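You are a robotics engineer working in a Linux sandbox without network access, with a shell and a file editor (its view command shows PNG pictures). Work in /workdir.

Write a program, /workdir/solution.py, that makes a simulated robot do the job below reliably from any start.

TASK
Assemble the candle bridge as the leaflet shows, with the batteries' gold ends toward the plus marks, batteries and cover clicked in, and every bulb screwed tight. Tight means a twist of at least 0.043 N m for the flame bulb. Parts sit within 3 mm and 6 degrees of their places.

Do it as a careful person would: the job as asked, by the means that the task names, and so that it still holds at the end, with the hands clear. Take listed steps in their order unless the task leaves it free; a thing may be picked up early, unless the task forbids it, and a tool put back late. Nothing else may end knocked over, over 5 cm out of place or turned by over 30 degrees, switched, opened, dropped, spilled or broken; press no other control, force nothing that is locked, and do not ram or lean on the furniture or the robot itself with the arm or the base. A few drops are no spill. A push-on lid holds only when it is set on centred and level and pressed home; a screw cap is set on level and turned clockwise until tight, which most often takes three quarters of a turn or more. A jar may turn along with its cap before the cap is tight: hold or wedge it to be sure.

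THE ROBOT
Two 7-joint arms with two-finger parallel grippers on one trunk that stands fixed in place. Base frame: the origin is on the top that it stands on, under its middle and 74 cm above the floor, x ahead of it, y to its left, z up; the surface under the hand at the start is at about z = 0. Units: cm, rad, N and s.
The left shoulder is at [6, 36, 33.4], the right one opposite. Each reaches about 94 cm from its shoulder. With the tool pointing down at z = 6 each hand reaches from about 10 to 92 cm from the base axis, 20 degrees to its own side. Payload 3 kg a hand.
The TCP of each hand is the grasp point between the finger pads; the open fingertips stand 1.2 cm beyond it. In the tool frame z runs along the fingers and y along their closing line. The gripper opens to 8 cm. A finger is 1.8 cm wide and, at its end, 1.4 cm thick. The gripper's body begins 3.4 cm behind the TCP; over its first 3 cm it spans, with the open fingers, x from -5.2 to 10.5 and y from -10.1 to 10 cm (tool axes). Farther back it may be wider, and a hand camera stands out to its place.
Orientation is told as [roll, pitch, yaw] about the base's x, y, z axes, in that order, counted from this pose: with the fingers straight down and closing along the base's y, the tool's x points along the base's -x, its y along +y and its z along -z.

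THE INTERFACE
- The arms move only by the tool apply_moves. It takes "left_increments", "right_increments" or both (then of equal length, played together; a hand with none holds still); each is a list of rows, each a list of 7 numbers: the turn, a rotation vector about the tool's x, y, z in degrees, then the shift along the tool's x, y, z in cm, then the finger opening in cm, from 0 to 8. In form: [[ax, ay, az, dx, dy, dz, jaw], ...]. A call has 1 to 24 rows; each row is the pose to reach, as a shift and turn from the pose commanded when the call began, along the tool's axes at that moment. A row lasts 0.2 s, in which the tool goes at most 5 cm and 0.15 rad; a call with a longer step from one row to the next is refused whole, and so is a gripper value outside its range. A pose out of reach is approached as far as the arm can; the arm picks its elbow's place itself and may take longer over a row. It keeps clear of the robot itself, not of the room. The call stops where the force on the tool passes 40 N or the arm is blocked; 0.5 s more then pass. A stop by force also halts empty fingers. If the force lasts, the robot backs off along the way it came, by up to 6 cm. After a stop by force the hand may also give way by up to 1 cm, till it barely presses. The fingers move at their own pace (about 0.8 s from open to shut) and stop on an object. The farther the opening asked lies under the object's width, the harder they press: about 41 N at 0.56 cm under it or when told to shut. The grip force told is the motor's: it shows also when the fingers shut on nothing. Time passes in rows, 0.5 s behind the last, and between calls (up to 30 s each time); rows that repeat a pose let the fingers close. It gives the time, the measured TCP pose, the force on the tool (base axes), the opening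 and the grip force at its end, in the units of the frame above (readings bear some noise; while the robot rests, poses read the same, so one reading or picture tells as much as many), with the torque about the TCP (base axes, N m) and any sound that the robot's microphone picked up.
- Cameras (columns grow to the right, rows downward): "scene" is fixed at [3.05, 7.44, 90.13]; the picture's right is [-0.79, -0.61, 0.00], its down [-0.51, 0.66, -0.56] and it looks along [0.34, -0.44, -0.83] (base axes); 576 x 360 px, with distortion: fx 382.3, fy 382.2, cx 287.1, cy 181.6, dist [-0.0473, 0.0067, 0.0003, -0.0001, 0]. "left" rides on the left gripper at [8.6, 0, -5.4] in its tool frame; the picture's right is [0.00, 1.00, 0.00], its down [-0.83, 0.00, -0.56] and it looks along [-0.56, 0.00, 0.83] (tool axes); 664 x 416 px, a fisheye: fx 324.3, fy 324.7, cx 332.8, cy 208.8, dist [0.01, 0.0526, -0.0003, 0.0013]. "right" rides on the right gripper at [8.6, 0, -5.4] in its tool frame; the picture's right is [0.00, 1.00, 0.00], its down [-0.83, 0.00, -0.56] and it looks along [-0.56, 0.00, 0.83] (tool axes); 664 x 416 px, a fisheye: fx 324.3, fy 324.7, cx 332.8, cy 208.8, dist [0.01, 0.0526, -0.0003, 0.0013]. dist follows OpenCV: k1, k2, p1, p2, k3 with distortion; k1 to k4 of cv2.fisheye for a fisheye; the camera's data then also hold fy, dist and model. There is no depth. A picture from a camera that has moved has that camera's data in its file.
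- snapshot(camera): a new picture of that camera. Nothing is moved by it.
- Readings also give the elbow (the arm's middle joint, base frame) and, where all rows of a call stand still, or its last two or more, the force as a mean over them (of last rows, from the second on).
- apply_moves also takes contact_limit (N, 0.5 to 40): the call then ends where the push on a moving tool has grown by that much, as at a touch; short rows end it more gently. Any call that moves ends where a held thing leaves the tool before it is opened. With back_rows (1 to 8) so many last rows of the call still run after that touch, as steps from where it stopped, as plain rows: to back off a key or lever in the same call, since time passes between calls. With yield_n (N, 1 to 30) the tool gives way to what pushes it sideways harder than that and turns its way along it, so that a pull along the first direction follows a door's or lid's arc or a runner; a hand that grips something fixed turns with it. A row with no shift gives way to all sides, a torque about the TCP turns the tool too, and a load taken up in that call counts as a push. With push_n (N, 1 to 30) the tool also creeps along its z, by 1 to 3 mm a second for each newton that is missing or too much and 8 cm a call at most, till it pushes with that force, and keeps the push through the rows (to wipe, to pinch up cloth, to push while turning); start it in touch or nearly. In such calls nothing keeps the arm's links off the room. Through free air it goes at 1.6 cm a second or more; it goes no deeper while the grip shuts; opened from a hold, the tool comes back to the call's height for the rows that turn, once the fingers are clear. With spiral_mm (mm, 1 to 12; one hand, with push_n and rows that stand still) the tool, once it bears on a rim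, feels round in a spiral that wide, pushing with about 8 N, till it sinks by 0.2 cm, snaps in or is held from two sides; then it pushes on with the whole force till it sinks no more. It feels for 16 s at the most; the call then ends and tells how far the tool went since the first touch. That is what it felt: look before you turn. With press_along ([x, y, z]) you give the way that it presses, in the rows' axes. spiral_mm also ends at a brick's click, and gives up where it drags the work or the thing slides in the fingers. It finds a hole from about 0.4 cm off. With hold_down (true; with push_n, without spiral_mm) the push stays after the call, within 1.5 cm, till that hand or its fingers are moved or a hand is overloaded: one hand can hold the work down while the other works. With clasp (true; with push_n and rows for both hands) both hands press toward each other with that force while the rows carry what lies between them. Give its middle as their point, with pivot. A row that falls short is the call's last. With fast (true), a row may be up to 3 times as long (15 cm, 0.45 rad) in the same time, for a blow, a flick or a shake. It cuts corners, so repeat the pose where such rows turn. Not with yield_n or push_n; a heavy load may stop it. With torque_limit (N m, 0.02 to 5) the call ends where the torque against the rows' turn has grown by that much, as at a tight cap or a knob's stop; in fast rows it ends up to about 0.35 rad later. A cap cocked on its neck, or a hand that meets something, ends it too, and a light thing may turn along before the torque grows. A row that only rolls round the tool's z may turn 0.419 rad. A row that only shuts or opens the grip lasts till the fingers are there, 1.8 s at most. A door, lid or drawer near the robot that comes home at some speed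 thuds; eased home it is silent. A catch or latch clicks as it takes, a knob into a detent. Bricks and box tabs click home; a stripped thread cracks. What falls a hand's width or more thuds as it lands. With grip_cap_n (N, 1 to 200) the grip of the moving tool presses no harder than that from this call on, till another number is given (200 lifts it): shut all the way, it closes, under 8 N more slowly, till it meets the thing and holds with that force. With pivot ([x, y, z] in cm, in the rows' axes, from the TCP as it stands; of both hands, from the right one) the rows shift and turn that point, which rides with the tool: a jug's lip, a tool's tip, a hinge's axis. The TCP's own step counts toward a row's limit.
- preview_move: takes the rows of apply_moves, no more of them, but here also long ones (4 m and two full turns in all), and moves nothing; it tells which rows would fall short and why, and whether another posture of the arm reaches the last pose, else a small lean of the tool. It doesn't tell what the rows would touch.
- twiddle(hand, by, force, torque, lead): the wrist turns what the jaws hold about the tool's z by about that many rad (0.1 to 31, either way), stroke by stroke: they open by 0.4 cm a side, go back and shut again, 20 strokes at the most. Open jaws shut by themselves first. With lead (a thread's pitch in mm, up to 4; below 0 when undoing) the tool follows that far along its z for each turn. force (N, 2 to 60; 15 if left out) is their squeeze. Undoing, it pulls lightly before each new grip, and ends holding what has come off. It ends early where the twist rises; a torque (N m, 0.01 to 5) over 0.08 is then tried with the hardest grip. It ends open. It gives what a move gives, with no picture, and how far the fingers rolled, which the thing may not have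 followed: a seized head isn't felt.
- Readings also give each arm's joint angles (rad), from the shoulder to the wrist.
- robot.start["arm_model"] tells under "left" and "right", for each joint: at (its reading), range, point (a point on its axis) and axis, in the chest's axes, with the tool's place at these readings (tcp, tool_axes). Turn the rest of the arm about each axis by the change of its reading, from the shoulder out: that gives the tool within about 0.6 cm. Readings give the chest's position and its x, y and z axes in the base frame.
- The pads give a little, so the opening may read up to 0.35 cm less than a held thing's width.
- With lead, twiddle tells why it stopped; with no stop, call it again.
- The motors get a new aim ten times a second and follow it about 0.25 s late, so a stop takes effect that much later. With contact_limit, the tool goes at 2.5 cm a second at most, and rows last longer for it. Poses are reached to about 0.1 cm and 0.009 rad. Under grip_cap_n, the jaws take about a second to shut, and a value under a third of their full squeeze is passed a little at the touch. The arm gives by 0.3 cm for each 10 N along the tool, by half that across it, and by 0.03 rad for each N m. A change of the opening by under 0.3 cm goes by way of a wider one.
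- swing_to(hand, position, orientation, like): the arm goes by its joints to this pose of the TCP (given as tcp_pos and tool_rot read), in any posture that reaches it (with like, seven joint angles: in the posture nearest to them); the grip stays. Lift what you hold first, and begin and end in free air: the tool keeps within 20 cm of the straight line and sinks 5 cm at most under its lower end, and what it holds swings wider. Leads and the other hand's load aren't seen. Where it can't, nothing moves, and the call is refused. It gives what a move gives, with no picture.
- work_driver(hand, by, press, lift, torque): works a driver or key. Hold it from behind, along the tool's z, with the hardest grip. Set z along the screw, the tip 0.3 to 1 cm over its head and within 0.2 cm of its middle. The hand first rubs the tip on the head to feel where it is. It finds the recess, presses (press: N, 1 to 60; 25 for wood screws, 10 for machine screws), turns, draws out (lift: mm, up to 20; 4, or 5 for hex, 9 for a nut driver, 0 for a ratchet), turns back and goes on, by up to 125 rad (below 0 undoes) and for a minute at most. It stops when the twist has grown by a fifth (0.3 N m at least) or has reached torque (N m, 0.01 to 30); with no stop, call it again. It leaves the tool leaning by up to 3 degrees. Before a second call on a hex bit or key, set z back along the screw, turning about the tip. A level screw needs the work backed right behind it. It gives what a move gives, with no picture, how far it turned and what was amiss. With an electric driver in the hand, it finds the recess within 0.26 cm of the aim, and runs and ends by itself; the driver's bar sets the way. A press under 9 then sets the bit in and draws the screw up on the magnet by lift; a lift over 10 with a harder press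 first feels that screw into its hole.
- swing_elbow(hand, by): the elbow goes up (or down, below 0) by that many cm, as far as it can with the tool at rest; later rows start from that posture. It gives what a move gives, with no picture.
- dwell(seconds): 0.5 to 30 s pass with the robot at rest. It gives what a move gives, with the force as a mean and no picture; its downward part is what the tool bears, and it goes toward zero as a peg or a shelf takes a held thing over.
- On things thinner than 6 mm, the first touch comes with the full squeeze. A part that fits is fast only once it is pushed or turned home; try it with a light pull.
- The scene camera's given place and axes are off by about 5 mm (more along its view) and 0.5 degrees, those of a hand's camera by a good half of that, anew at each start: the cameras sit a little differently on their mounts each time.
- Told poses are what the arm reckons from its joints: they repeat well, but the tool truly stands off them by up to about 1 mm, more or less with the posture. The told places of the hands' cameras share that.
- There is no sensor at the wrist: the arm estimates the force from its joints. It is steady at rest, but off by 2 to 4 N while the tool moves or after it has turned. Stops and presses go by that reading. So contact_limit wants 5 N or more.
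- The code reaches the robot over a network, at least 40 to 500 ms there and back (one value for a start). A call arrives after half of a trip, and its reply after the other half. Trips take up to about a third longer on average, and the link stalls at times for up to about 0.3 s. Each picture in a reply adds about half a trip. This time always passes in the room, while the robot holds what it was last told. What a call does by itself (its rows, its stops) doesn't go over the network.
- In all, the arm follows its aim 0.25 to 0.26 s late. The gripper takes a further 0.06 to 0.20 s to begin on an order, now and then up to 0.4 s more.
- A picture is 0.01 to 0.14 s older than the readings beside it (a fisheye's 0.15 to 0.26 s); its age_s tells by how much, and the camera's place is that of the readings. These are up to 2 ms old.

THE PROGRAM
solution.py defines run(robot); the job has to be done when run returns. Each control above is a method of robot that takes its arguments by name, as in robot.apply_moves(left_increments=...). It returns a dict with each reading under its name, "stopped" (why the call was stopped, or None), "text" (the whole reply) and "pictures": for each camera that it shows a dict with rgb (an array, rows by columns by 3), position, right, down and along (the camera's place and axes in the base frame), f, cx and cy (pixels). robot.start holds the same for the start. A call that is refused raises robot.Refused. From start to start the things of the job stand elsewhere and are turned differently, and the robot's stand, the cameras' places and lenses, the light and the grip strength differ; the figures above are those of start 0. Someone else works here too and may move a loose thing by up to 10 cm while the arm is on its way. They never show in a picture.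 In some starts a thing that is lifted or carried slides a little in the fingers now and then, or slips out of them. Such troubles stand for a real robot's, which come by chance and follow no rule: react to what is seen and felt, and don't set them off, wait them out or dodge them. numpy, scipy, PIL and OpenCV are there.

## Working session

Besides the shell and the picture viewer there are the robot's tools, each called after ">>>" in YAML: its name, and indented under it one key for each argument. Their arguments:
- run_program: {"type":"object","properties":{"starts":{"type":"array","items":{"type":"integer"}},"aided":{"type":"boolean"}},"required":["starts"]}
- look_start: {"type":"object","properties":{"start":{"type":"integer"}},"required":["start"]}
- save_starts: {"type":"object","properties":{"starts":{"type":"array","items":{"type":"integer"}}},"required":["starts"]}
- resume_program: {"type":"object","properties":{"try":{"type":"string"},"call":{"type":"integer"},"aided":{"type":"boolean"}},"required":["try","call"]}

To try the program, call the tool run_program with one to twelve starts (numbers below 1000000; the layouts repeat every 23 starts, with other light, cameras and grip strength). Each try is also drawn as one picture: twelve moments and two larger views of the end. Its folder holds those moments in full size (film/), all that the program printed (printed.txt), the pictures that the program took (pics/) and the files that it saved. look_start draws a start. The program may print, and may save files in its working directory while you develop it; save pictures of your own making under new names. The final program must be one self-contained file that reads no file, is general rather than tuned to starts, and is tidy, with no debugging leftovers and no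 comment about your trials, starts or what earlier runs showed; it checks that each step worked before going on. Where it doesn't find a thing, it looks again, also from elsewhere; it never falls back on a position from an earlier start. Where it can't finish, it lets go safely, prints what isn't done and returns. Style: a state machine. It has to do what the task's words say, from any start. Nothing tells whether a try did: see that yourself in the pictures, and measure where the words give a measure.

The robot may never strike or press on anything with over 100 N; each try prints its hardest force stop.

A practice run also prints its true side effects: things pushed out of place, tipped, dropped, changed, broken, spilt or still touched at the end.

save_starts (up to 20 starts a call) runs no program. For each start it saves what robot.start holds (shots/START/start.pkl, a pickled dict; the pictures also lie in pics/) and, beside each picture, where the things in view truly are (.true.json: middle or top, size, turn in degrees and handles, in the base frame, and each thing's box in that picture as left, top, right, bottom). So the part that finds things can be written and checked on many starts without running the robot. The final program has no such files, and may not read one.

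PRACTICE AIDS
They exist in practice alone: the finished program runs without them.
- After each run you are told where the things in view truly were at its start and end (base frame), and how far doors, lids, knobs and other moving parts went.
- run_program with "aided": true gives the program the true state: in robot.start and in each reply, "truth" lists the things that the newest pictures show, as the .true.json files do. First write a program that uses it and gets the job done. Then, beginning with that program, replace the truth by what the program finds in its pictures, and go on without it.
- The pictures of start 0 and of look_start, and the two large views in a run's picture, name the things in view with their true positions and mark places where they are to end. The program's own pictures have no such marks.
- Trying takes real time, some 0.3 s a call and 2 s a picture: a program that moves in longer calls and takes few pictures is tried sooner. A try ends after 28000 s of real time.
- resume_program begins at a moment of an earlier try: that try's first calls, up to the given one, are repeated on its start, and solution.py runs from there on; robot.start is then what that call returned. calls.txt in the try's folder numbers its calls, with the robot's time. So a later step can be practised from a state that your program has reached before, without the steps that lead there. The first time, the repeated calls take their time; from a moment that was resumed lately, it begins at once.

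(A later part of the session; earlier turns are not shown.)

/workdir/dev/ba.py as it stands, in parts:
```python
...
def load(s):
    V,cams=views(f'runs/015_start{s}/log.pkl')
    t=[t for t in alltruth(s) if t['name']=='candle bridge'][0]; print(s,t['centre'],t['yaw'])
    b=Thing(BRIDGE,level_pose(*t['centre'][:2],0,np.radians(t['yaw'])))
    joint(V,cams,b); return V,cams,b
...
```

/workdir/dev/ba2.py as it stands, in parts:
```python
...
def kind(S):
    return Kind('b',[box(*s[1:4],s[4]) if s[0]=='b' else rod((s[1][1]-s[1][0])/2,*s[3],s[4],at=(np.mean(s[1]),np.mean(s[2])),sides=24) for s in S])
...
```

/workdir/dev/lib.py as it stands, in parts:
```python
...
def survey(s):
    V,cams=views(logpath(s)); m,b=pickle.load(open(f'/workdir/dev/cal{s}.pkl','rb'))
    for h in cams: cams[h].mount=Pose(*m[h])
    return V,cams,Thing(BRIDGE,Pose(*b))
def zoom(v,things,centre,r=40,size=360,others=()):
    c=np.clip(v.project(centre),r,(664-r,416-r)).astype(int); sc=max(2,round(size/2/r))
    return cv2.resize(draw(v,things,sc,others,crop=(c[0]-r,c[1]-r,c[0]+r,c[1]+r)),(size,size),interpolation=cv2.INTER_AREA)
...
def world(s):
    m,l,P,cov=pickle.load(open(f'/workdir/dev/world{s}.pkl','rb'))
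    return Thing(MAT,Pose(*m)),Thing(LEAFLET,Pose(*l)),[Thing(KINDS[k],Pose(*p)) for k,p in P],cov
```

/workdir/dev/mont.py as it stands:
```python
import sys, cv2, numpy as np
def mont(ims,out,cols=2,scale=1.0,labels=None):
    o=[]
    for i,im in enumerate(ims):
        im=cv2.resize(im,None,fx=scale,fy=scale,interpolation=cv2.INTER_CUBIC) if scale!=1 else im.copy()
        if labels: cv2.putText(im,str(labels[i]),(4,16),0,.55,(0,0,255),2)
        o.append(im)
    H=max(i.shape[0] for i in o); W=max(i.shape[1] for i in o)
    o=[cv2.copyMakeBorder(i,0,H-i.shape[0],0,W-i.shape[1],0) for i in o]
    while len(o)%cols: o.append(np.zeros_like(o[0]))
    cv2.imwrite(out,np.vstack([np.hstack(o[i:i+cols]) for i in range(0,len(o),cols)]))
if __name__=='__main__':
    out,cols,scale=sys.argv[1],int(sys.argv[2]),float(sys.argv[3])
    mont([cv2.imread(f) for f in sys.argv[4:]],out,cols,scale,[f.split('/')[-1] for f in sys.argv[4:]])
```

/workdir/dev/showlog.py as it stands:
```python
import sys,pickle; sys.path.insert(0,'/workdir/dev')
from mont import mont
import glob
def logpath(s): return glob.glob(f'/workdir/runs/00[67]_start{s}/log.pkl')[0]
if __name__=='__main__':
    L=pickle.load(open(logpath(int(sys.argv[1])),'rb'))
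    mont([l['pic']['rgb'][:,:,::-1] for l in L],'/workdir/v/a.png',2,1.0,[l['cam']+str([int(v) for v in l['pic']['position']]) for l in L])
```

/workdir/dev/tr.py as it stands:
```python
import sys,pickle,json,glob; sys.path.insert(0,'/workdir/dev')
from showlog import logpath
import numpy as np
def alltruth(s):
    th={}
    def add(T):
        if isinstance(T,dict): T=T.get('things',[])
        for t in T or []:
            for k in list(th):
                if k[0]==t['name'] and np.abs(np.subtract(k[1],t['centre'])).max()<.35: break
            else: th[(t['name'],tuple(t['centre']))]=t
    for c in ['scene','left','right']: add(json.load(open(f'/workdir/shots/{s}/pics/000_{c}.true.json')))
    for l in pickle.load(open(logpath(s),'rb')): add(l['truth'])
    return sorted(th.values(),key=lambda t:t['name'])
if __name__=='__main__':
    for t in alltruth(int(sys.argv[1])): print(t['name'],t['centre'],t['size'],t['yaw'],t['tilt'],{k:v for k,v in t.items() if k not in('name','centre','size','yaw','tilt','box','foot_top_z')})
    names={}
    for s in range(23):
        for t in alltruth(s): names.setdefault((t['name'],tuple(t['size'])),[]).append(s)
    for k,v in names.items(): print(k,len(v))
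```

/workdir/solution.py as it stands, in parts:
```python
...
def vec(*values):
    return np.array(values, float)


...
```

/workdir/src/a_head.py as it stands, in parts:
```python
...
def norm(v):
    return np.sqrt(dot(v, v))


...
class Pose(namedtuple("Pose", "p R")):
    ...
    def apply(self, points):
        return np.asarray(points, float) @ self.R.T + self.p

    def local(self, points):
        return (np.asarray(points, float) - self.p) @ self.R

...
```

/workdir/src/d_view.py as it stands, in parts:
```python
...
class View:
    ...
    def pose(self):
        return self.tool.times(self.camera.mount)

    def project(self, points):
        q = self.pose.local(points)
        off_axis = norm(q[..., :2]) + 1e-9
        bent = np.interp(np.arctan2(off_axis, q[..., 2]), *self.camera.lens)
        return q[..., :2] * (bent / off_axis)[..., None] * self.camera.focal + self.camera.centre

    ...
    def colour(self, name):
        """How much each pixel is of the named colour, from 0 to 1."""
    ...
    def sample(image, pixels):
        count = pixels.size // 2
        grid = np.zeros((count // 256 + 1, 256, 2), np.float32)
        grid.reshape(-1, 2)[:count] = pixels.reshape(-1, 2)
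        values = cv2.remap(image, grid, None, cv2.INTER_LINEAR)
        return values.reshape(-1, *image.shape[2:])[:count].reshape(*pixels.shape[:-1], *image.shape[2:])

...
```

```bash
cd /workdir; cat src/e_find.py src/f_table.py; cat dev/lib.py
```

```text
# ---------------------------------------------------------------- finding things

LYING = turn(vec(0, 1, 0), np.pi / 2)


def stances(kind):
    """The ways in which the kind rests on a level surface, before any turn about the vertical."""
    return [np.eye(3), LYING] if kind in (BATTERY, SLEEVE, BULB) else [np.eye(3)]


def likeness(kind, places, axes, views, others):
    """How well the views show the kind's colours at each of the poses, and not round about them."""
    inside, around = np.zeros((2, len(kind.probes), 2, len(places)))
    for view in views:
        near = view.shows(places, others, -0.3)
        nearness = 30 / norm(places[near] - view.pose.p)
        for row, (colour, probes) in enumerate(kind.probes.items()):
            pixels = view.project(np.concatenate(probes) @ np.swapaxes(axes[near], 1, 2) + places[near, None])
            seen = view.sample(view.colour("open"), pixels)
            shares = np.stack([seen * view.sample(view.colour(colour), pixels), seen]) * nearness[:, None]
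            for sums, half in zip((inside, around), np.split(shares, 2, -1)):
                sums[row][:, near] += half.mean(-1)
    return np.mean((inside[:, 0] / (inside[:, 1] + 0.2)) * (1 - around[:, 0] / (around[:, 1] + 1e-6)), 0)


def guesses(kind, views, where, random, count=3000):
    """Resting poses that put the kind's first colour on pixels of that colour."""
    colour, (probes, _) = next(iter(kind.probes.items()))
    places, axes = [], []
    for view in views:
        share = view.colour(colour) * view.colour("open")
        weights = np.cumsum(share * (1.01 - cv2.blur(share, (25, 25))) ** 2 + 1e-7, dtype=float)
        rows, columns = np.unravel_index(np.searchsorted(weights, random.uniform(0, weights[-1], count)), share.shape)
        R = turn(UP, random.uniform(-np.pi, np.pi, count)) @ random.choice(stances(kind), count)
        lift = 0 if kind is BRIDGE else random.choice([0, 0, 0, 0, 0.8, 1.2, 1.2, 3.4], count)
        offsets = rotate(R, random.choice(probes, count))
        heights = lift - (R[:, 2] @ kind.corners.T).min(1) * (kind is not BRIDGE) + offsets[:, 2]
        places.append(view.on_level(np.stack([columns, rows], 1), heights[:, None]) - offsets)
        axes.append(R)
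    places, axes = np.concatenate(places), np.concatenate(axes)
    chosen = random.permutation(np.flatnonzero(where(places)))[:count]
    return places[chosen], axes[chosen]


def candidates(kind, views, others, where, most=30):
    """The poses at which the colours agree best, found by letting guesses wander."""
    random = np.random.default_rng(0)
    places, axes = guesses(kind, views, where, random)
    spread = vec(1, 1, 0, 0, 0, 0.12) if kind is BRIDGE else vec(0.7, 0.7, 0.3, 0.05, 0.05, 0.9 / kind.radius)
    for width in (1, 0.7, 0.5, 0.3, 0):
        feet = places[:, 2] + (axes[:, 2] @ kind.corners.T).min(1)
        merit = likeness(kind, places, axes, views, others) - 0.04 * np.abs(feet) + 0.2 * np.minimum(feet, 0)
        best = []
        while len(best) < most and len(merit) and merit.max() > 0.1:
            best.append(merit.argmax())
            alike = axes[:, :, 2] @ axes[best[-1], :, 2]
            merit[(norm(places[:, :2] - places[best[-1], :2]) < 1.8) & ((np.abs(alike) if kind is SLEEVE else alike) > 0.5)] = 0
        if not best or not width:
            return [Thing(kind, Pose(places[i], axes[i])) for i in best]
        steps = width * spread * random.normal(size=(len(best), 50, 6)) * (np.arange(50) > 0)[:, None]
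        places = (places[best, None] + steps[..., :3]).reshape(-1, 3)
        axes = from_rotvec(steps[..., 3:].reshape(-1, 3)) @ np.repeat(axes[best], 50, 0)


def evidence(thing, views, others):
    """How well edges and colours show the thing at its pose, from 0 to about 1; None if nothing would."""
    traces = [found for found in (trace(view, thing, others, 1) for view in views) if found]
    if not traces:
        return None
    strength = np.concatenate([found.strength.max(1) for found in traces]).mean()
    drop = np.concatenate([found.drop[found.coloured].max(1) for found in traces])
    colours = likeness(thing.kind, thing.pose.p[None], thing.pose.R[None], views, others)[0]
    return np.sqrt(colours) * strength * drop.sum() / (len(drop) + 10)


def at_rest(thing, slack):
    """The nearest pose in which the thing rests squarely, if it is within so many rad of one."""
    for stance in stances(thing.kind):
        up = stance[2] if stance[2, 2] or not thing.kind.is_round else unit(thing.pose.R[2] * vec(1, 1, 0))
        up = thing.pose.R @ up
        if thing.kind in (BATTERY, RING, SLEEVE) and up[2] < 0:
            up = -up
        if up[2] > np.cos(slack):
            return Pose(thing.pose.p, from_rotvec(cross(up, UP) / np.sinc(np.arccos(min(up[2], 1)) / np.pi)) @ thing.pose.R)


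def refine(thing, views, others, span=8):
    """Fits a loose part freely, then lets it rest squarely, and on the table, where it nearly does."""
    turning = 1.0 / thing.kind.radius
    if not fit(thing, views, (0.4, 0.4, 0.3, 0.08, 0.08, 0.4 * turning), others, span):
        return False
    square = at_rest(thing, 0.15)
    if square:
        thing.pose = square
        on_table = thing.foot < 0.4
        thing.pose = square.raised(-thing.foot * on_table)
        fit(thing, views, (0.3, 0.3, 0.2 * (not on_table), 0, 0, 0.2 * turning), others, rough=False)
    return True


def overlap(a, b):
    """How deep two things reach into each other."""
    return -min(one.distance(other.pose.apply(other.kind.skin[:, 0])).min() for one, other in ((a, b), (b, a)))


def find(kind, count, views, others, where, least):
    """Up to so many more things of the kind, besides the others; their evidence is at least `least`."""
    found, rivals = [], []
    for thing in candidates(kind, views, others, where, 8 + 3 * count):
        if refine(thing, views, others, 5) and where(thing.pose.p[None])[0]:
            thing.evidence = evidence(thing, views, others) or 0
            rivals.append(thing)
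    for thing in sorted(rivals, key=lambda thing: -thing.evidence):
        known = [*others, *found]
        if (len(found) < count and thing.evidence >= least and all(overlap(thing, other) < 0.5 for other in known)
                and (evidence(thing, views, known) or 0) >= least):
            found.append(thing)
    return found


# ---------------------------------------------------------------- the table

CELL = 0.4
FLOOR = np.stack(np.meshgrid(np.arange(-12, 80, CELL), np.arange(-110, 110, CELL), [0.0], indexing="ij"), -1)[:, :, 0]
MAT = Kind("mat", [box((-17, 17), (-36, 36), (-0.02, 0), "mat", 2.0)])
LEAFLET = Kind("leaflet", [box((0, 0.1), (-21, 21), (0, 29.7), "white", 1.0)])


def find_mat(views):
    """The green mat, which lies square to the robot."""
    points = FLOOR[::2, ::2]
    green = sum(view.colour_at("mat", points) * view.colour_at("open", points) for view in views)
    seen = sum(view.colour_at("open", points) for view in views)
    filled = ndimage.uniform_filter(green / (seen + 0.1), np.rint(np.ptp(MAT.corners[:, :2], axis=0) / (2 * CELL)).astype(int))
    mat = Thing(MAT, Pose(points[np.unravel_index(filled.argmax(), filled.shape)], np.eye(3)))
    fit(mat, views, (1.5, 1.5, 0, 0, 0, 0.01), span=30)
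    return mat


def find_leaflet(views, mat):
    """The leaflet, which leans back from the far edge of the mat."""
    tries = [Thing(LEAFLET, mat.pose.times(Pose(vec(16.7, y, 0.9), turn(vec(0, 1, 0), 0.545)))) for y in np.arange(-6, 6.1, 1.2)]
    for leaflet in tries:
        fit(leaflet, views, (0.4, 0.5, 0.01, 0, 0.003, 0.02), span=12)
    return max(tries, key=lambda leaflet: evidence(leaflet, views, ()) or 0)


class Clutter:
    """Where the table bears low things that have no model here, such as racks and trays."""

    HEIGHTS = {"things": 1.3, "dark wood": 2.1}

    def __init__(self):
        self.covered = {colour: np.zeros(FLOOR.shape[:2], bool) for colour in self.HEIGHTS}
        self.gaps = {}

    def update(self, views, others):
        """A cell is bare if any view shows it so; it takes two views to call it covered."""
        points = FLOOR.reshape(-1, 3)
        counts, shares = np.zeros(len(points)), np.ones((len(self.HEIGHTS), len(points)))
        for view in views:
            cells = np.flatnonzero(norm(points - view.pose.p) < 1.6 * view.pose.p[2])
            cells = cells[view.shows(points[cells], others, 0.25)]
            counts[cells] += 1
            for row, (colour, height) in zip(shares, self.HEIGHTS.items()):
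                samples = [view.colour_at(colour, points[cells] + z * UP) for z in (0.1, 0.6 * height)]
                row[cells] = np.minimum(row[cells], np.minimum(*samples))
        for row, colour in zip(shares, self.HEIGHTS):
            covered = (row > 0.4) & ((counts > 1) | self.covered[colour].ravel())
            self.covered[colour] = ndimage.binary_opening(covered.reshape(FLOOR.shape[:2]), np.ones((2, 2)))
            self.gaps[colour] = CELL * (ndimage.distance_transform_edt(~self.covered[colour])
                                        - ndimage.distance_transform_edt(self.covered[colour]))

    def distance(self, points):
        """How far the points lie from the clutter; well inside its outline there may be pegs."""
        cells = np.clip(np.rint((points[..., :2] - FLOOR[0, 0, :2]) / CELL).astype(int), 0, vec(*FLOOR.shape[:2]).astype(int) - 1)
        gaps = {colour: gaps[cells[..., 0], cells[..., 1]] for colour, gaps in self.gaps.items()}
        return np.min([np.maximum(gaps[colour], points[..., 2] - height) for colour, height in self.HEIGHTS.items()], 0)
import sys,glob,pickle,time,json; sys.path.insert(0,'/workdir/dev')
for f in sorted(glob.glob('/workdir/src/*.py'),key=lambda f:f.split('/')[-1].replace('_','0')): exec(compile(open(f).read(),f,'exec'))
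from mont import mont
from showlog import logpath
from tr import alltruth
np.set_printoptions(precision=3,suppress=True,linewidth=170)
def toolpose(r,h): return Pose(vec(*r[h+'_tcp_pos']),Rotation.from_euler('xyz',r[h+'_tool_rot']).as_matrix()@TOOL_DOWN)
def views(path,cams=None,tint=True):
    L=pickle.load(open(path,'rb')); cams={} if cams is None else cams; V=[]
    for l in L:
        h=l['cam']; t=toolpose(l['reply'],h)
        if h not in cams: cams[h]=Camera(l['pic'],t)
        v=View(l['pic']['rgb'],cams[h],t,l['reply'][h+'_opening']); v.hand=h; v.tag=l.get('tag',''); V.append(v)
        if tint: cams[h].tints.append(table_tint(v.rgb))
    return V,cams
def draw(v,things,sc=2,others=(),crop=None,gam=.7):
    im=cv2.resize((255*(v.rgb[:,:,::-1]/255.)**gam).astype(np.uint8),None,fx=sc,fy=sc,interpolation=cv2.INTER_CUBIC)
    for t in things:
        f=t if isinstance(t,Trace) else trace(v,t,[o for o in others if o is not t],3)
        if not f: continue
        pl,st=f.match(np.zeros(len(f.points)),1.)
        for p,e,s in zip(f.pixels,pl,st): cv2.circle(im,tuple(np.round(((p+.5)*sc-.5)*8).astype(int).tolist()),8,(0,255,0) if abs(e)<.6 and s>.15 else (0,0,255),-1,cv2.LINE_AA,3)
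    if crop: im=im[crop[1]*sc:crop[3]*sc,crop[0]*sc:crop[2]*sc]
    return im
def survey(s):
    V,cams=views(logpath(s)); m,b=pickle.load(open(f'/workdir/dev/cal{s}.pkl','rb'))
    for h in cams: cams[h].mount=Pose(*m[h])
    return V,cams,Thing(BRIDGE,Pose(*b))
def zoom(v,things,centre,r=40,size=360,others=()):
    c=np.clip(v.project(centre),r,(664-r,416-r)).astype(int); sc=max(2,round(size/2/r))
    return cv2.resize(draw(v,things,sc,others,crop=(c[0]-r,c[1]-r,c[0]+r,c[1]+r)),(size,size),interpolation=cv2.INTER_AREA)
KINDS={k.name:k for k in (COVER,BATTERY,SLEEVE,RING,BULB)}
def world(s):
    m,l,P,cov=pickle.load(open(f'/workdir/dev/world{s}.pkl','rb'))
    return Thing(MAT,Pose(*m)),Thing(LEAFLET,Pose(*l)),[Thing(KINDS[k],Pose(*p)) for k,p in P],cov
```

```bash
cd /workdir; cat dev/xl.py dev/mk.sh; cat dev/e4.py; cat dev/t19.py; cat dev/t14.py; cat dev/tr.py; cat dev/showlog.py dev/mont.py
```

```text
import pickle,time
class X:
    def __init__(s,robot):
        s.r=robot; s.last=robot.start; s.jaw={h:8. for h in HANDS}; s.log=[]; s.n=0
    def pose(s,h): return Pose(np.array(s.last[h+'_tcp_pos'],float),Rotation.from_euler('xyz',s.last[h+'_tool_rot']).as_matrix()@TOOL_DOWN)
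    def tell(s,h,tag):
        L=s.last; s.n+=1
        ex=[l for l in L['text'].split('\n') if not l.startswith(('left_','right_','chest','clock','left joints','right joints','stops so','stopped in'))]
        print(f"#{s.n} {tag} t={L['clock']} p={L[h+'_tcp_pos']} r={L[h+'_tool_rot']} F={L[h+'_contact_force']} T={L[h+'_ft_torque']} o={L[h+'_opening']} g={L[h+'_gripper_force']} {(L['stopped'] or '')[:75]} {ex or ''}")
    def go(s,h,*poses,jaw=None,step=4.,hold=0,tag='',**kw):
        if jaw is not None: s.jaw[h]=jaw
        a=s.pose(h); seq=[]
        for b in poses:
            d,ang=a.gap(b); n=max(1,int(np.ceil(d/step)),int(np.ceil(ang/.13)))
            seq+=[a.toward(b,(i+1)/n) for i in range(n)]; a=b
        seq+=[a]*hold
        while seq:
            ch,seq=seq[:24],seq[24:]; inv=s.pose(h).inverse(); rows=[]
            for b in ch:
                t=inv.times(b); rows.append([*np.degrees(to_rotvec(t.R)).tolist(),*t.p.tolist(),s.jaw[h]])
            s.last=s.r.apply_moves(**{h+'_increments':rows},**kw)
            s.tell(h,f"{tag} err={np.round(s.pose(h).p-ch[-1].p,2)}")
            if s.last['stopped'] or 'out of reach' in s.last['text']: break
        return s.last
    def still(s,h,jaw=None,n=1,tag='',**kw):
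        if jaw is not None: s.jaw[h]=jaw
        s.last=s.r.apply_moves(**{h+'_increments':[[0,0,0,0,0,0,s.jaw[h]]]*n},**kw); s.tell(h,tag); return s.last
    def swing(s,h,P):
        s.last=s.r.swing_to(hand=h,position=P.p.tolist(),orientation=Rotation.from_matrix(P.R@TOOL_DOWN).as_euler('xyz').tolist()); s.tell(h,'swing')
    def snap(s,h,tag=''):
        r=s.r.snapshot(camera=h); s.n+=1; print(f'#{s.n} snap {len(s.log)} {tag}',[l for l in r['text'].split('\n') if 'heard' in l] or '')
        s.log.append(dict(tag=tag,cam=h,pic=dict(r['pictures'][h]),reply={k:v for k,v in s.last.items() if k not in('pictures','truth')},truth=r.get('truth')))
        pickle.dump(s.log,open('log.pkl','wb')); return r
def T(p,yaw=0,pitch=0,roll=0): return Pose(np.array(p,float),tool_axes(*np.radians([yaw,pitch,roll])))
#!/bin/bash
cd /workdir; cat src/a_head.py src/b_kin.py dev/xl.py "$@" > solution.py
import pickle,time
def rpy(R): return Rotation.from_matrix(R@TOOL_DOWN).as_euler('xyz').tolist()
def run(robot):
    d=robot.start; ch=Pose(np.array(d['chest position']),np.array(d['chest axes']).T)
    A={h:Arm(d['arm_model'][h],ch) for h in HANDS}
    y0=(d['left_tcp_pos'][1]+d['right_tcp_pos'][1])/2
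    log=[]; rest={'left':[0,0,0,2.1,0,1,0],'right':[0,0,0,2.1,0,1,0]}
    def swing(h,p,R):
        a=A[h]; l=np.linspace(a.low[6],a.high[6],200); Q,M=a.postures(np.array(p,float),R,l)
        c=np.where(M>.1,Q[...,2]**2+.5*Q[...,4]**2+.05*Q[...,0]**2,99); i=np.unravel_index(c.argmin(),c.shape)
        try: return robot.swing_to(hand=h,position=list(map(float,p)),orientation=rpy(R),like=Q[i].tolist())
        except robot.Refused as e: print('refused',h,p,e,c[i])
    park={'left':([32,68,42],tool_axes(.6)),'right':([32,-68,42],tool_axes(-.6))}
    views={'left':[],'right':[]}
    for x,pitch,ys in ((55,.3,(40,14,-14,-40)),(33,.58,(-38,-13,13,38))):
        for y in ys:
            h='left' if y0+y>0 else 'right'
            if y==max(ys) and y0+y>-12: h='left'
            s=A[h].shoulder; yaw=np.clip(heading(vec(x,y0+y)-s[:2]),-.7,.7)
            views[h].append(([x,y0+y,42 if x<40 else 40],tool_axes(yaw,pitch)))
    for h,o in (('left','right'),('right','left')):
        swing(o,*park[o])
        for p,R in views[h]:
            r=swing(h,p,R)
            if r is None: continue
            s=robot.snapshot(camera=h)
            log.append(dict(cam=h,pic=dict(s['pictures'][h]),reply={k:v for k,v in r.items() if k not in('pictures','truth')},truth=s.get('truth')))
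    pickle.dump(log,open('log.pkl','wb'))
exec(open('/workdir/dev/lib.py').read())
NAME={'battery':BATTERY,'battery cover':COVER,'drip ring':RING,'candle sleeve':SLEEVE,'flame bulb':BULB}
for s in map(int,sys.argv[1:]):
    V,cams,b=survey(s); T=alltruth(s); t=time.time(); m=find_mat(V); l=find_leaflet(V,m); t1=time.time()-t
    where=lambda p:np.all((m.pose.local(p)[:,:2]>(-46,-54))&(m.pose.local(p)[:,:2]<(36,45)),1); P=[]; out=''
    for kind,n in ((COVER,1),(SLEEVE,5),(BATTERY,2),(BULB,5),(RING,5)):
        F=find(kind,n+1,V,[b,l,*P],where,.05); P+=F[:n]
        d=lambda c:min([norm(c.pose.p-t['centre']) for t in T if NAME.get(t['name']) is kind]+[99])
        out+=' | '+' '.join('%d%s'%(100*c.evidence,'' if n<3 or d(c)<.45 else '(%.1f)'%d(c)) for c in F[:n] if n<3 or d(c)>=.45 or c is F[min(n,len(F))-1])+' >'+''.join('%d'%(100*c.evidence) for c in F[n:])+' MISS'*(len(F)<n)
    t2=time.time()-t; C=Clutter(); C.update(V,[b,l,*P]); print(s,'%.0f %.0f %.0f'%(t1,t2,time.time()-t),m.pose.local(l.pose.p)[1].round(1),out)
    pickle.dump((tuple(m.pose),tuple(l.pose),[(p.kind.name,tuple(p.pose)) for p in P],C.covered),open(f'dev/world{s}.pkl','wb'))
exec(open('/workdir/dev/lib.py').read())
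M=pickle.load(open('dev/mounts.pkl','rb')); OUT={}
for s in map(int,sys.argv[1:]):
    V,cams=views(logpath(s)); T=alltruth(s); where=lambda p:(p[:,0]>-8)&(p[:,0]<72)
    b=candidates(BRIDGE,V,[],where)[0]; tb=[t for t in T if t['name']=='candle bridge'][0]
    t=time.time(); calibrate(V,b); t=time.time()-t
    print(s,(b.pose.p-[*tb['centre'][:2],0]).round(2),round(np.degrees(heading(b.pose.R[:,0]))-tb['yaw'],1),np.round(evidence(b,V,[]),2),'%.1fs'%t,*[np.r_[c.mount.p-c.told.p,np.degrees(to_rotvec(c.mount.R@c.told.R.T))].round(2) for c in cams.values()],np.round(np.mean([np.mean(pad_trace(v,3).match(np.zeros(64),.7)[1]) for v in V]),2))
    if s in M:
        for h in cams: m=Pose(*M[s][h]); print('   vs bundle',cams[h].mount.p-m.p,np.degrees(to_rotvec(cams[h].mount.R@m.R.T)))
    pickle.dump(({h:tuple(cams[h].mount) for h in cams},tuple(b.pose)),open(f'dev/cal{s}.pkl','wb'))
import sys,pickle,json,glob; sys.path.insert(0,'/workdir/dev')
from showlog import logpath
import numpy as np
def alltruth(s):
    th={}
    def add(T):
        if isinstance(T,dict): T=T.get('things',[])
        for t in T or []:
            for k in list(th):
                if k[0]==t['name'] and np.abs(np.subtract(k[1],t['centre'])).max()<.35: break
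            else: th[(t['name'],tuple(t['centre']))]=t
    for c in ['scene','left','right']: add(json.load(open(f'/workdir/shots/{s}/pics/000_{c}.true.json')))
    for l in pickle.load(open(logpath(s),'rb')): add(l['truth'])
    return sorted(th.values(),key=lambda t:t['name'])
if __name__=='__main__':
    for t in alltruth(int(sys.argv[1])): print(t['name'],t['centre'],t['size'],t['yaw'],t['tilt'],{k:v for k,v in t.items() if k not in('name','centre','size','yaw','tilt','box','foot_top_z')})
    names={}
    for s in range(23):
        for t in alltruth(s): names.setdefault((t['name'],tuple(t['size'])),[]).append(s)
    for k,v in names.items(): print(k,len(v))
import sys,pickle; sys.path.insert(0,'/workdir/dev')
from mont import mont
import glob
def logpath(s): return glob.glob(f'/workdir/runs/00[67]_start{s}/log.pkl')[0]
if __name__=='__main__':
    L=pickle.load(open(logpath(int(sys.argv[1])),'rb'))
    mont([l['pic']['rgb'][:,:,::-1] for l in L],'/workdir/v/a.png',2,1.0,[l['cam']+str([int(v) for v in l['pic']['position']]) for l in L])
import sys, cv2, numpy as np
def mont(ims,out,cols=2,scale=1.0,labels=None):
    o=[]
    for i,im in enumerate(ims):
        im=cv2.resize(im,None,fx=scale,fy=scale,interpolation=cv2.INTER_CUBIC) if scale!=1 else im.copy()
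        if labels: cv2.putText(im,str(labels[i]),(4,16),0,.55,(0,0,255),2)
        o.append(im)
    H=max(i.shape[0] for i in o); W=max(i.shape[1] for i in o)
    o=[cv2.copyMakeBorder(i,0,H-i.shape[0],0,W-i.shape[1],0) for i in o]
    while len(o)%cols: o.append(np.zeros_like(o[0]))
    cv2.imwrite(out,np.vstack([np.hstack(o[i:i+cols]) for i in range(0,len(o),cols)]))
if __name__=='__main__':
    out,cols,scale=sys.argv[1],int(sys.argv[2]),float(sys.argv[3])
    mont([cv2.imread(f) for f in sys.argv[4:]],out,cols,scale,[f.split('/')[-1] for f in sys.argv[4:]])
```

View /workdir/start0/pics/000_scene.png

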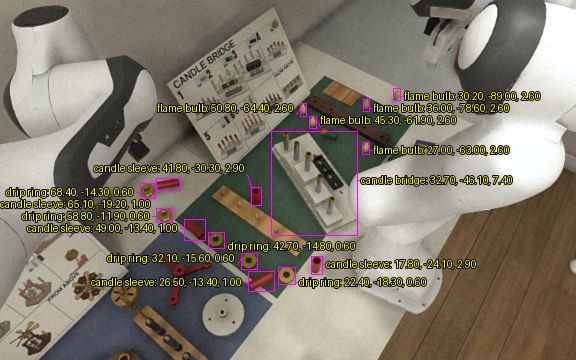

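```bash
cd /workdir; export OMP_NUM_THREADS=1 OPENBLAS_NUM_THREADS=1; cat > dev/t20.py <<'E'
exec(open('/workdir/dev/lib.py').read())
def ortho(V,lo,hi,sc):
    g=np.stack(np.meshgrid(np.arange(hi[0],lo[0],-1/sc),np.arange(hi[1],lo[1],-1/sc),[0.],indexing='ij'),-1)[:,:,0]
    best=np.full(g.shape[:2],1e9); im=np.zeros(g.shape,np.uint8)
    for v in V:
        px=v.project(g); ok=v.sample(v.colour('open'),px)>.5; d=norm(g-v.pose.p); m=ok&(d<best); best[m]=d[m]
        im[m]=(255*(np.clip(v.sample(v.rgb.astype(np.float32),px)[m]/np.percentile(v.rgb,92)*.9,0,1))**.8)[:,::-1]
    return im,g
ims=[]
for s in map(int,sys.argv[1:]):
    V,cams,b=survey(s); m,l,P,cov=world(s); sc=6; lo=(-10,m.pose.p[1]-56); hi=(76,m.pose.p[1]+56)
    im,g=ortho(V,lo,hi,sc); px=lambda p:np.round(np.stack([(hi[1]-p[...,1])*sc,(hi[0]-p[...,0])*sc],-1)).astype(np.int32)
    cells=np.clip(np.rint((g[...,:2]-FLOOR[0,0,:2])/CELL).astype(int),0,np.array(FLOOR.shape[:2])-1)
    for k,c in (('things',(255,0,255)),('dark wood',(255,255,0))):
        cs,_=cv2.findContours(cov[k][cells[...,0],cells[...,1]].astype(np.uint8),cv2.RETR_LIST,cv2.CHAIN_APPROX_NONE); cv2.drawContours(im,cs,-1,c,1)
    for t in [b,l,*P]: cv2.polylines(im,[cv2.convexHull(px(t.pose.apply(t.kind.corners)))],True,(0,255,0),1)
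    for y in (36,-36): cv2.circle(im,px(vec(6,y,0)).tolist(),int(10.5*sc),(0,0,255),1); cv2.circle(im,px(vec(6,y,0)).tolist(),int(30*sc),(0,0,255),1)
    ims.append(im)
mont(ims,'v/a.png',2,1,sys.argv[1:])
E
python dev/t20.py 0 5 12 18 10 16
```

```text
(no output)
```

View /workdir/v/a.png

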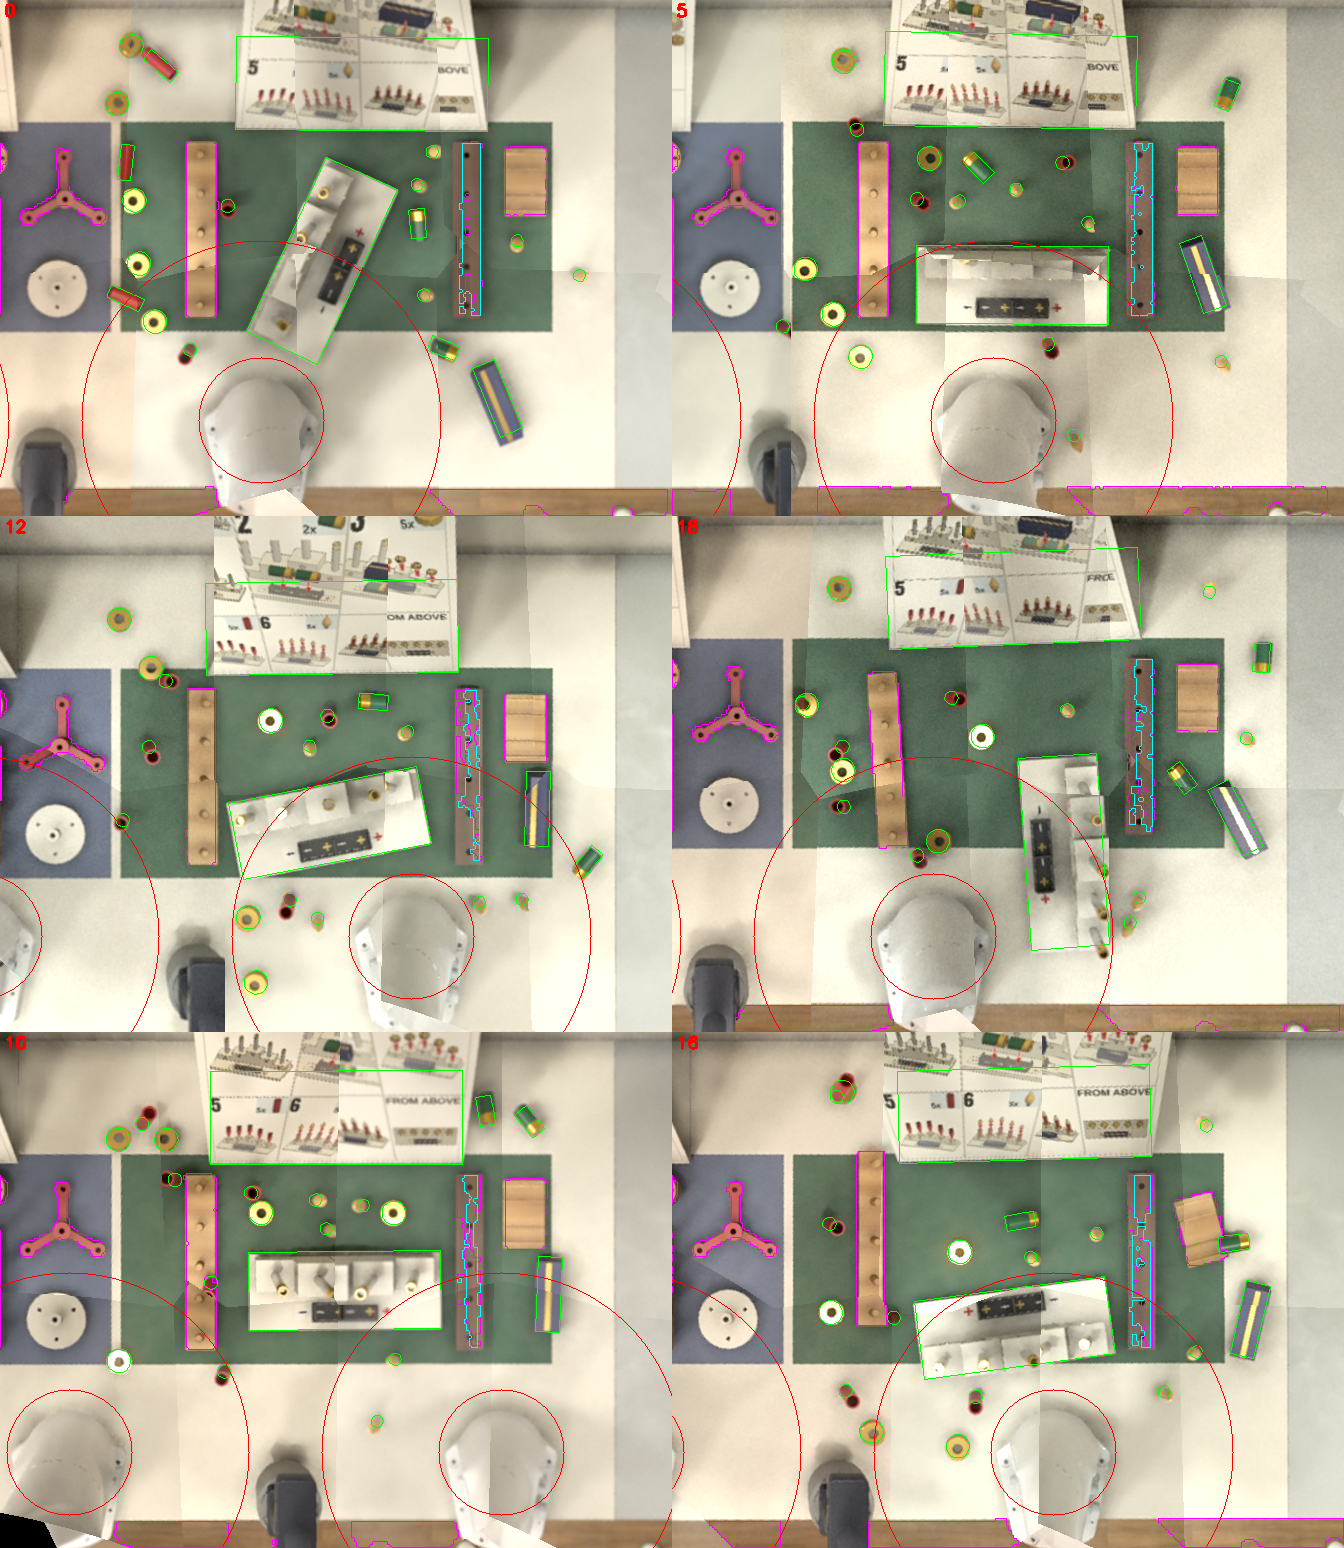

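```bash
cd /workdir; export OMP_NUM_THREADS=1 OPENBLAS_NUM_THREADS=1; cat > dev/t21.py <<'E'
exec(open('/workdir/dev/lib.py').read())
N={}
for s in range(23):
    m,l,P,cov=world(s)
    for t in alltruth(s):
        if t['name'] in('battery','drip ring','candle sleeve','flame bulb','battery cover','candle bridge'): continue
        N.setdefault((t['name'],tuple(np.round(t['size'],0))),[]).append(m.pose.local(t['centre']))
for k,v in N.items(): print(k,len(v),np.min(v,0).round(1),np.max(v,0).round(1))
d=pickle.load(open('shots/0/start.pkl','rb')); print(d.keys()); print(d['arm_model']['right'])
E
python dev/t21.py; cat runs/013_start20/printed.txt | cut -c1-330 | tail -12
```

```text
dict_keys(['stopped', 'text', 'clock', 'left_tcp_pos', 'left_tool_rot', 'left_contact_force', 'left_ft_torque', 'left_opening', 'left_gripper_force', 'left_joint angles', 'left_elbow', 'right_tcp_pos', 'right_tool_rot', 'right_contact_force', 'right_ft_torque', 'right_opening', 'right_gripper_force', 'right_joint angles', 'right_elbow', 'chest position', 'chest axes', 'pictures', 'arm_model'])
{'at': [-0.70948, -0.42708, -0.51033, 2.49181, -0.23667, 1.04039, -1.05907], 'range': [[-2.86234, 2.86234], [-1.72788, 1.72788], [-2.86234, 2.86234], [0.10472, 3.03687], [-2.86234, 2.86234], [-0.57596, 3.12414], [-3.64774, 2.07694]], 'point': [[6.0, -36.0, 0.0], [6.0, -36.0, 0.0], [-3.93, -27.47, 28.77], [-1.58, -34.8, 31.75], [14.93, -68.17, 19.23], [14.93, -68.17, 19.23], [19.24, -75.84, 8.53]], 'axis': [[0.0, 0.0, 1.0], [0.6515, 0.7587, 0.0], [-0.3142, 0.2698, 0.9102], [0.9058, 0.3723, 0.2023], [0.4222, -0.7521, -0.506], [0.872, 0.4894, 0.0001], [0.0, 0.0002, -1.0]], 'slides': [False, False, False, False, False, False, False], 'tcp': [19.24, -75.84, -1.47], 'tool_axes': [[-1.0, 0.0002, 0.0], [0.0002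, 1.0, 0.0002], [0.0, 0.0002, -1.0]]}
#2 twiddle t=203.9 p=[37.88, 11.52, 12.53] r=[-0.002, 0.001, -0.782] F=[1.8, -0.4, 0.5] T=[0.07, 0.26, -0.19] o=3.09 g=0.1  ['fingers rolled: 6.999', 'strokes: 10']
['stopped', 'text', 'clock', 'chest position', 'chest axes', 'stops so far', 'fingers rolled', 'strokes', 'truth', 'pictures']
#3 snap 0 tw 
[([37.9, 11.6, 12.4], -90.0, 0)]
#4 twiddle t=262.2 p=[37.86, 11.49, 12.23] r=[-0.007, 0.0, -1.995] F=[0.7, 0.7, 1.6] T=[0.0, -0.13, -0.39] o=3.09 g=0.0 the twist at the wrist rose to the torque asked for ['fingers rolled: 11.205', 'strokes: 8', 'stopped: the twist at the wrist rose to the torque asked for']
['stopped', 'text', 'clock', 'chest position', 'chest axes', 'stops so far', 'fingers rolled', 'strokes', 'truth', 'pictures']
#5 snap 1 tw 
[([37.9, 11.6, 12.0], -39.0, 0)]
#6 twiddle t=275.0 p=[37.87, 11.49, 12.21] r=[-0.007, 0.0, -2.046] F=[-0.6, -0.2, 2.0] T=[0.1, -0.18, -0.42] o=3.09 g=0.0 the twist at the wrist rose to the torque asked for ['fingers rolled: 0.035', 'strokes: 2', 'stopped: the twist at the wrist rose to the torque asked for']
['stopped', 'text', 'clock', 'chest position', 'chest axes', 'stops so far', 'fingers rolled', 'strokes', 'truth', 'pictures']
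#7 snap 2 tw 
[([37.9, 11.6, 12.0], -41.0, 0)]
```

```bash
cd /workdir; export OMP_NUM_THREADS=1 OPENBLAS_NUM_THREADS=1; python - <<'E'
exec(open('/workdir/dev/lib.py').read())
V,cams,b=survey(10); m,l,P,cov=world(10)
ims=[]
for v in V:
    for c in (m.pose.apply([-8,47,3]),m.pose.apply([0,22.5,1])):
        px=v.project(c)
        if 80<px[0]<580 and 40<px[1]<300: ims.append(zoom(v,[],c,90,330))
mont(ims[:8],'v/a.png',4)
E
```

```text
(no output)
```

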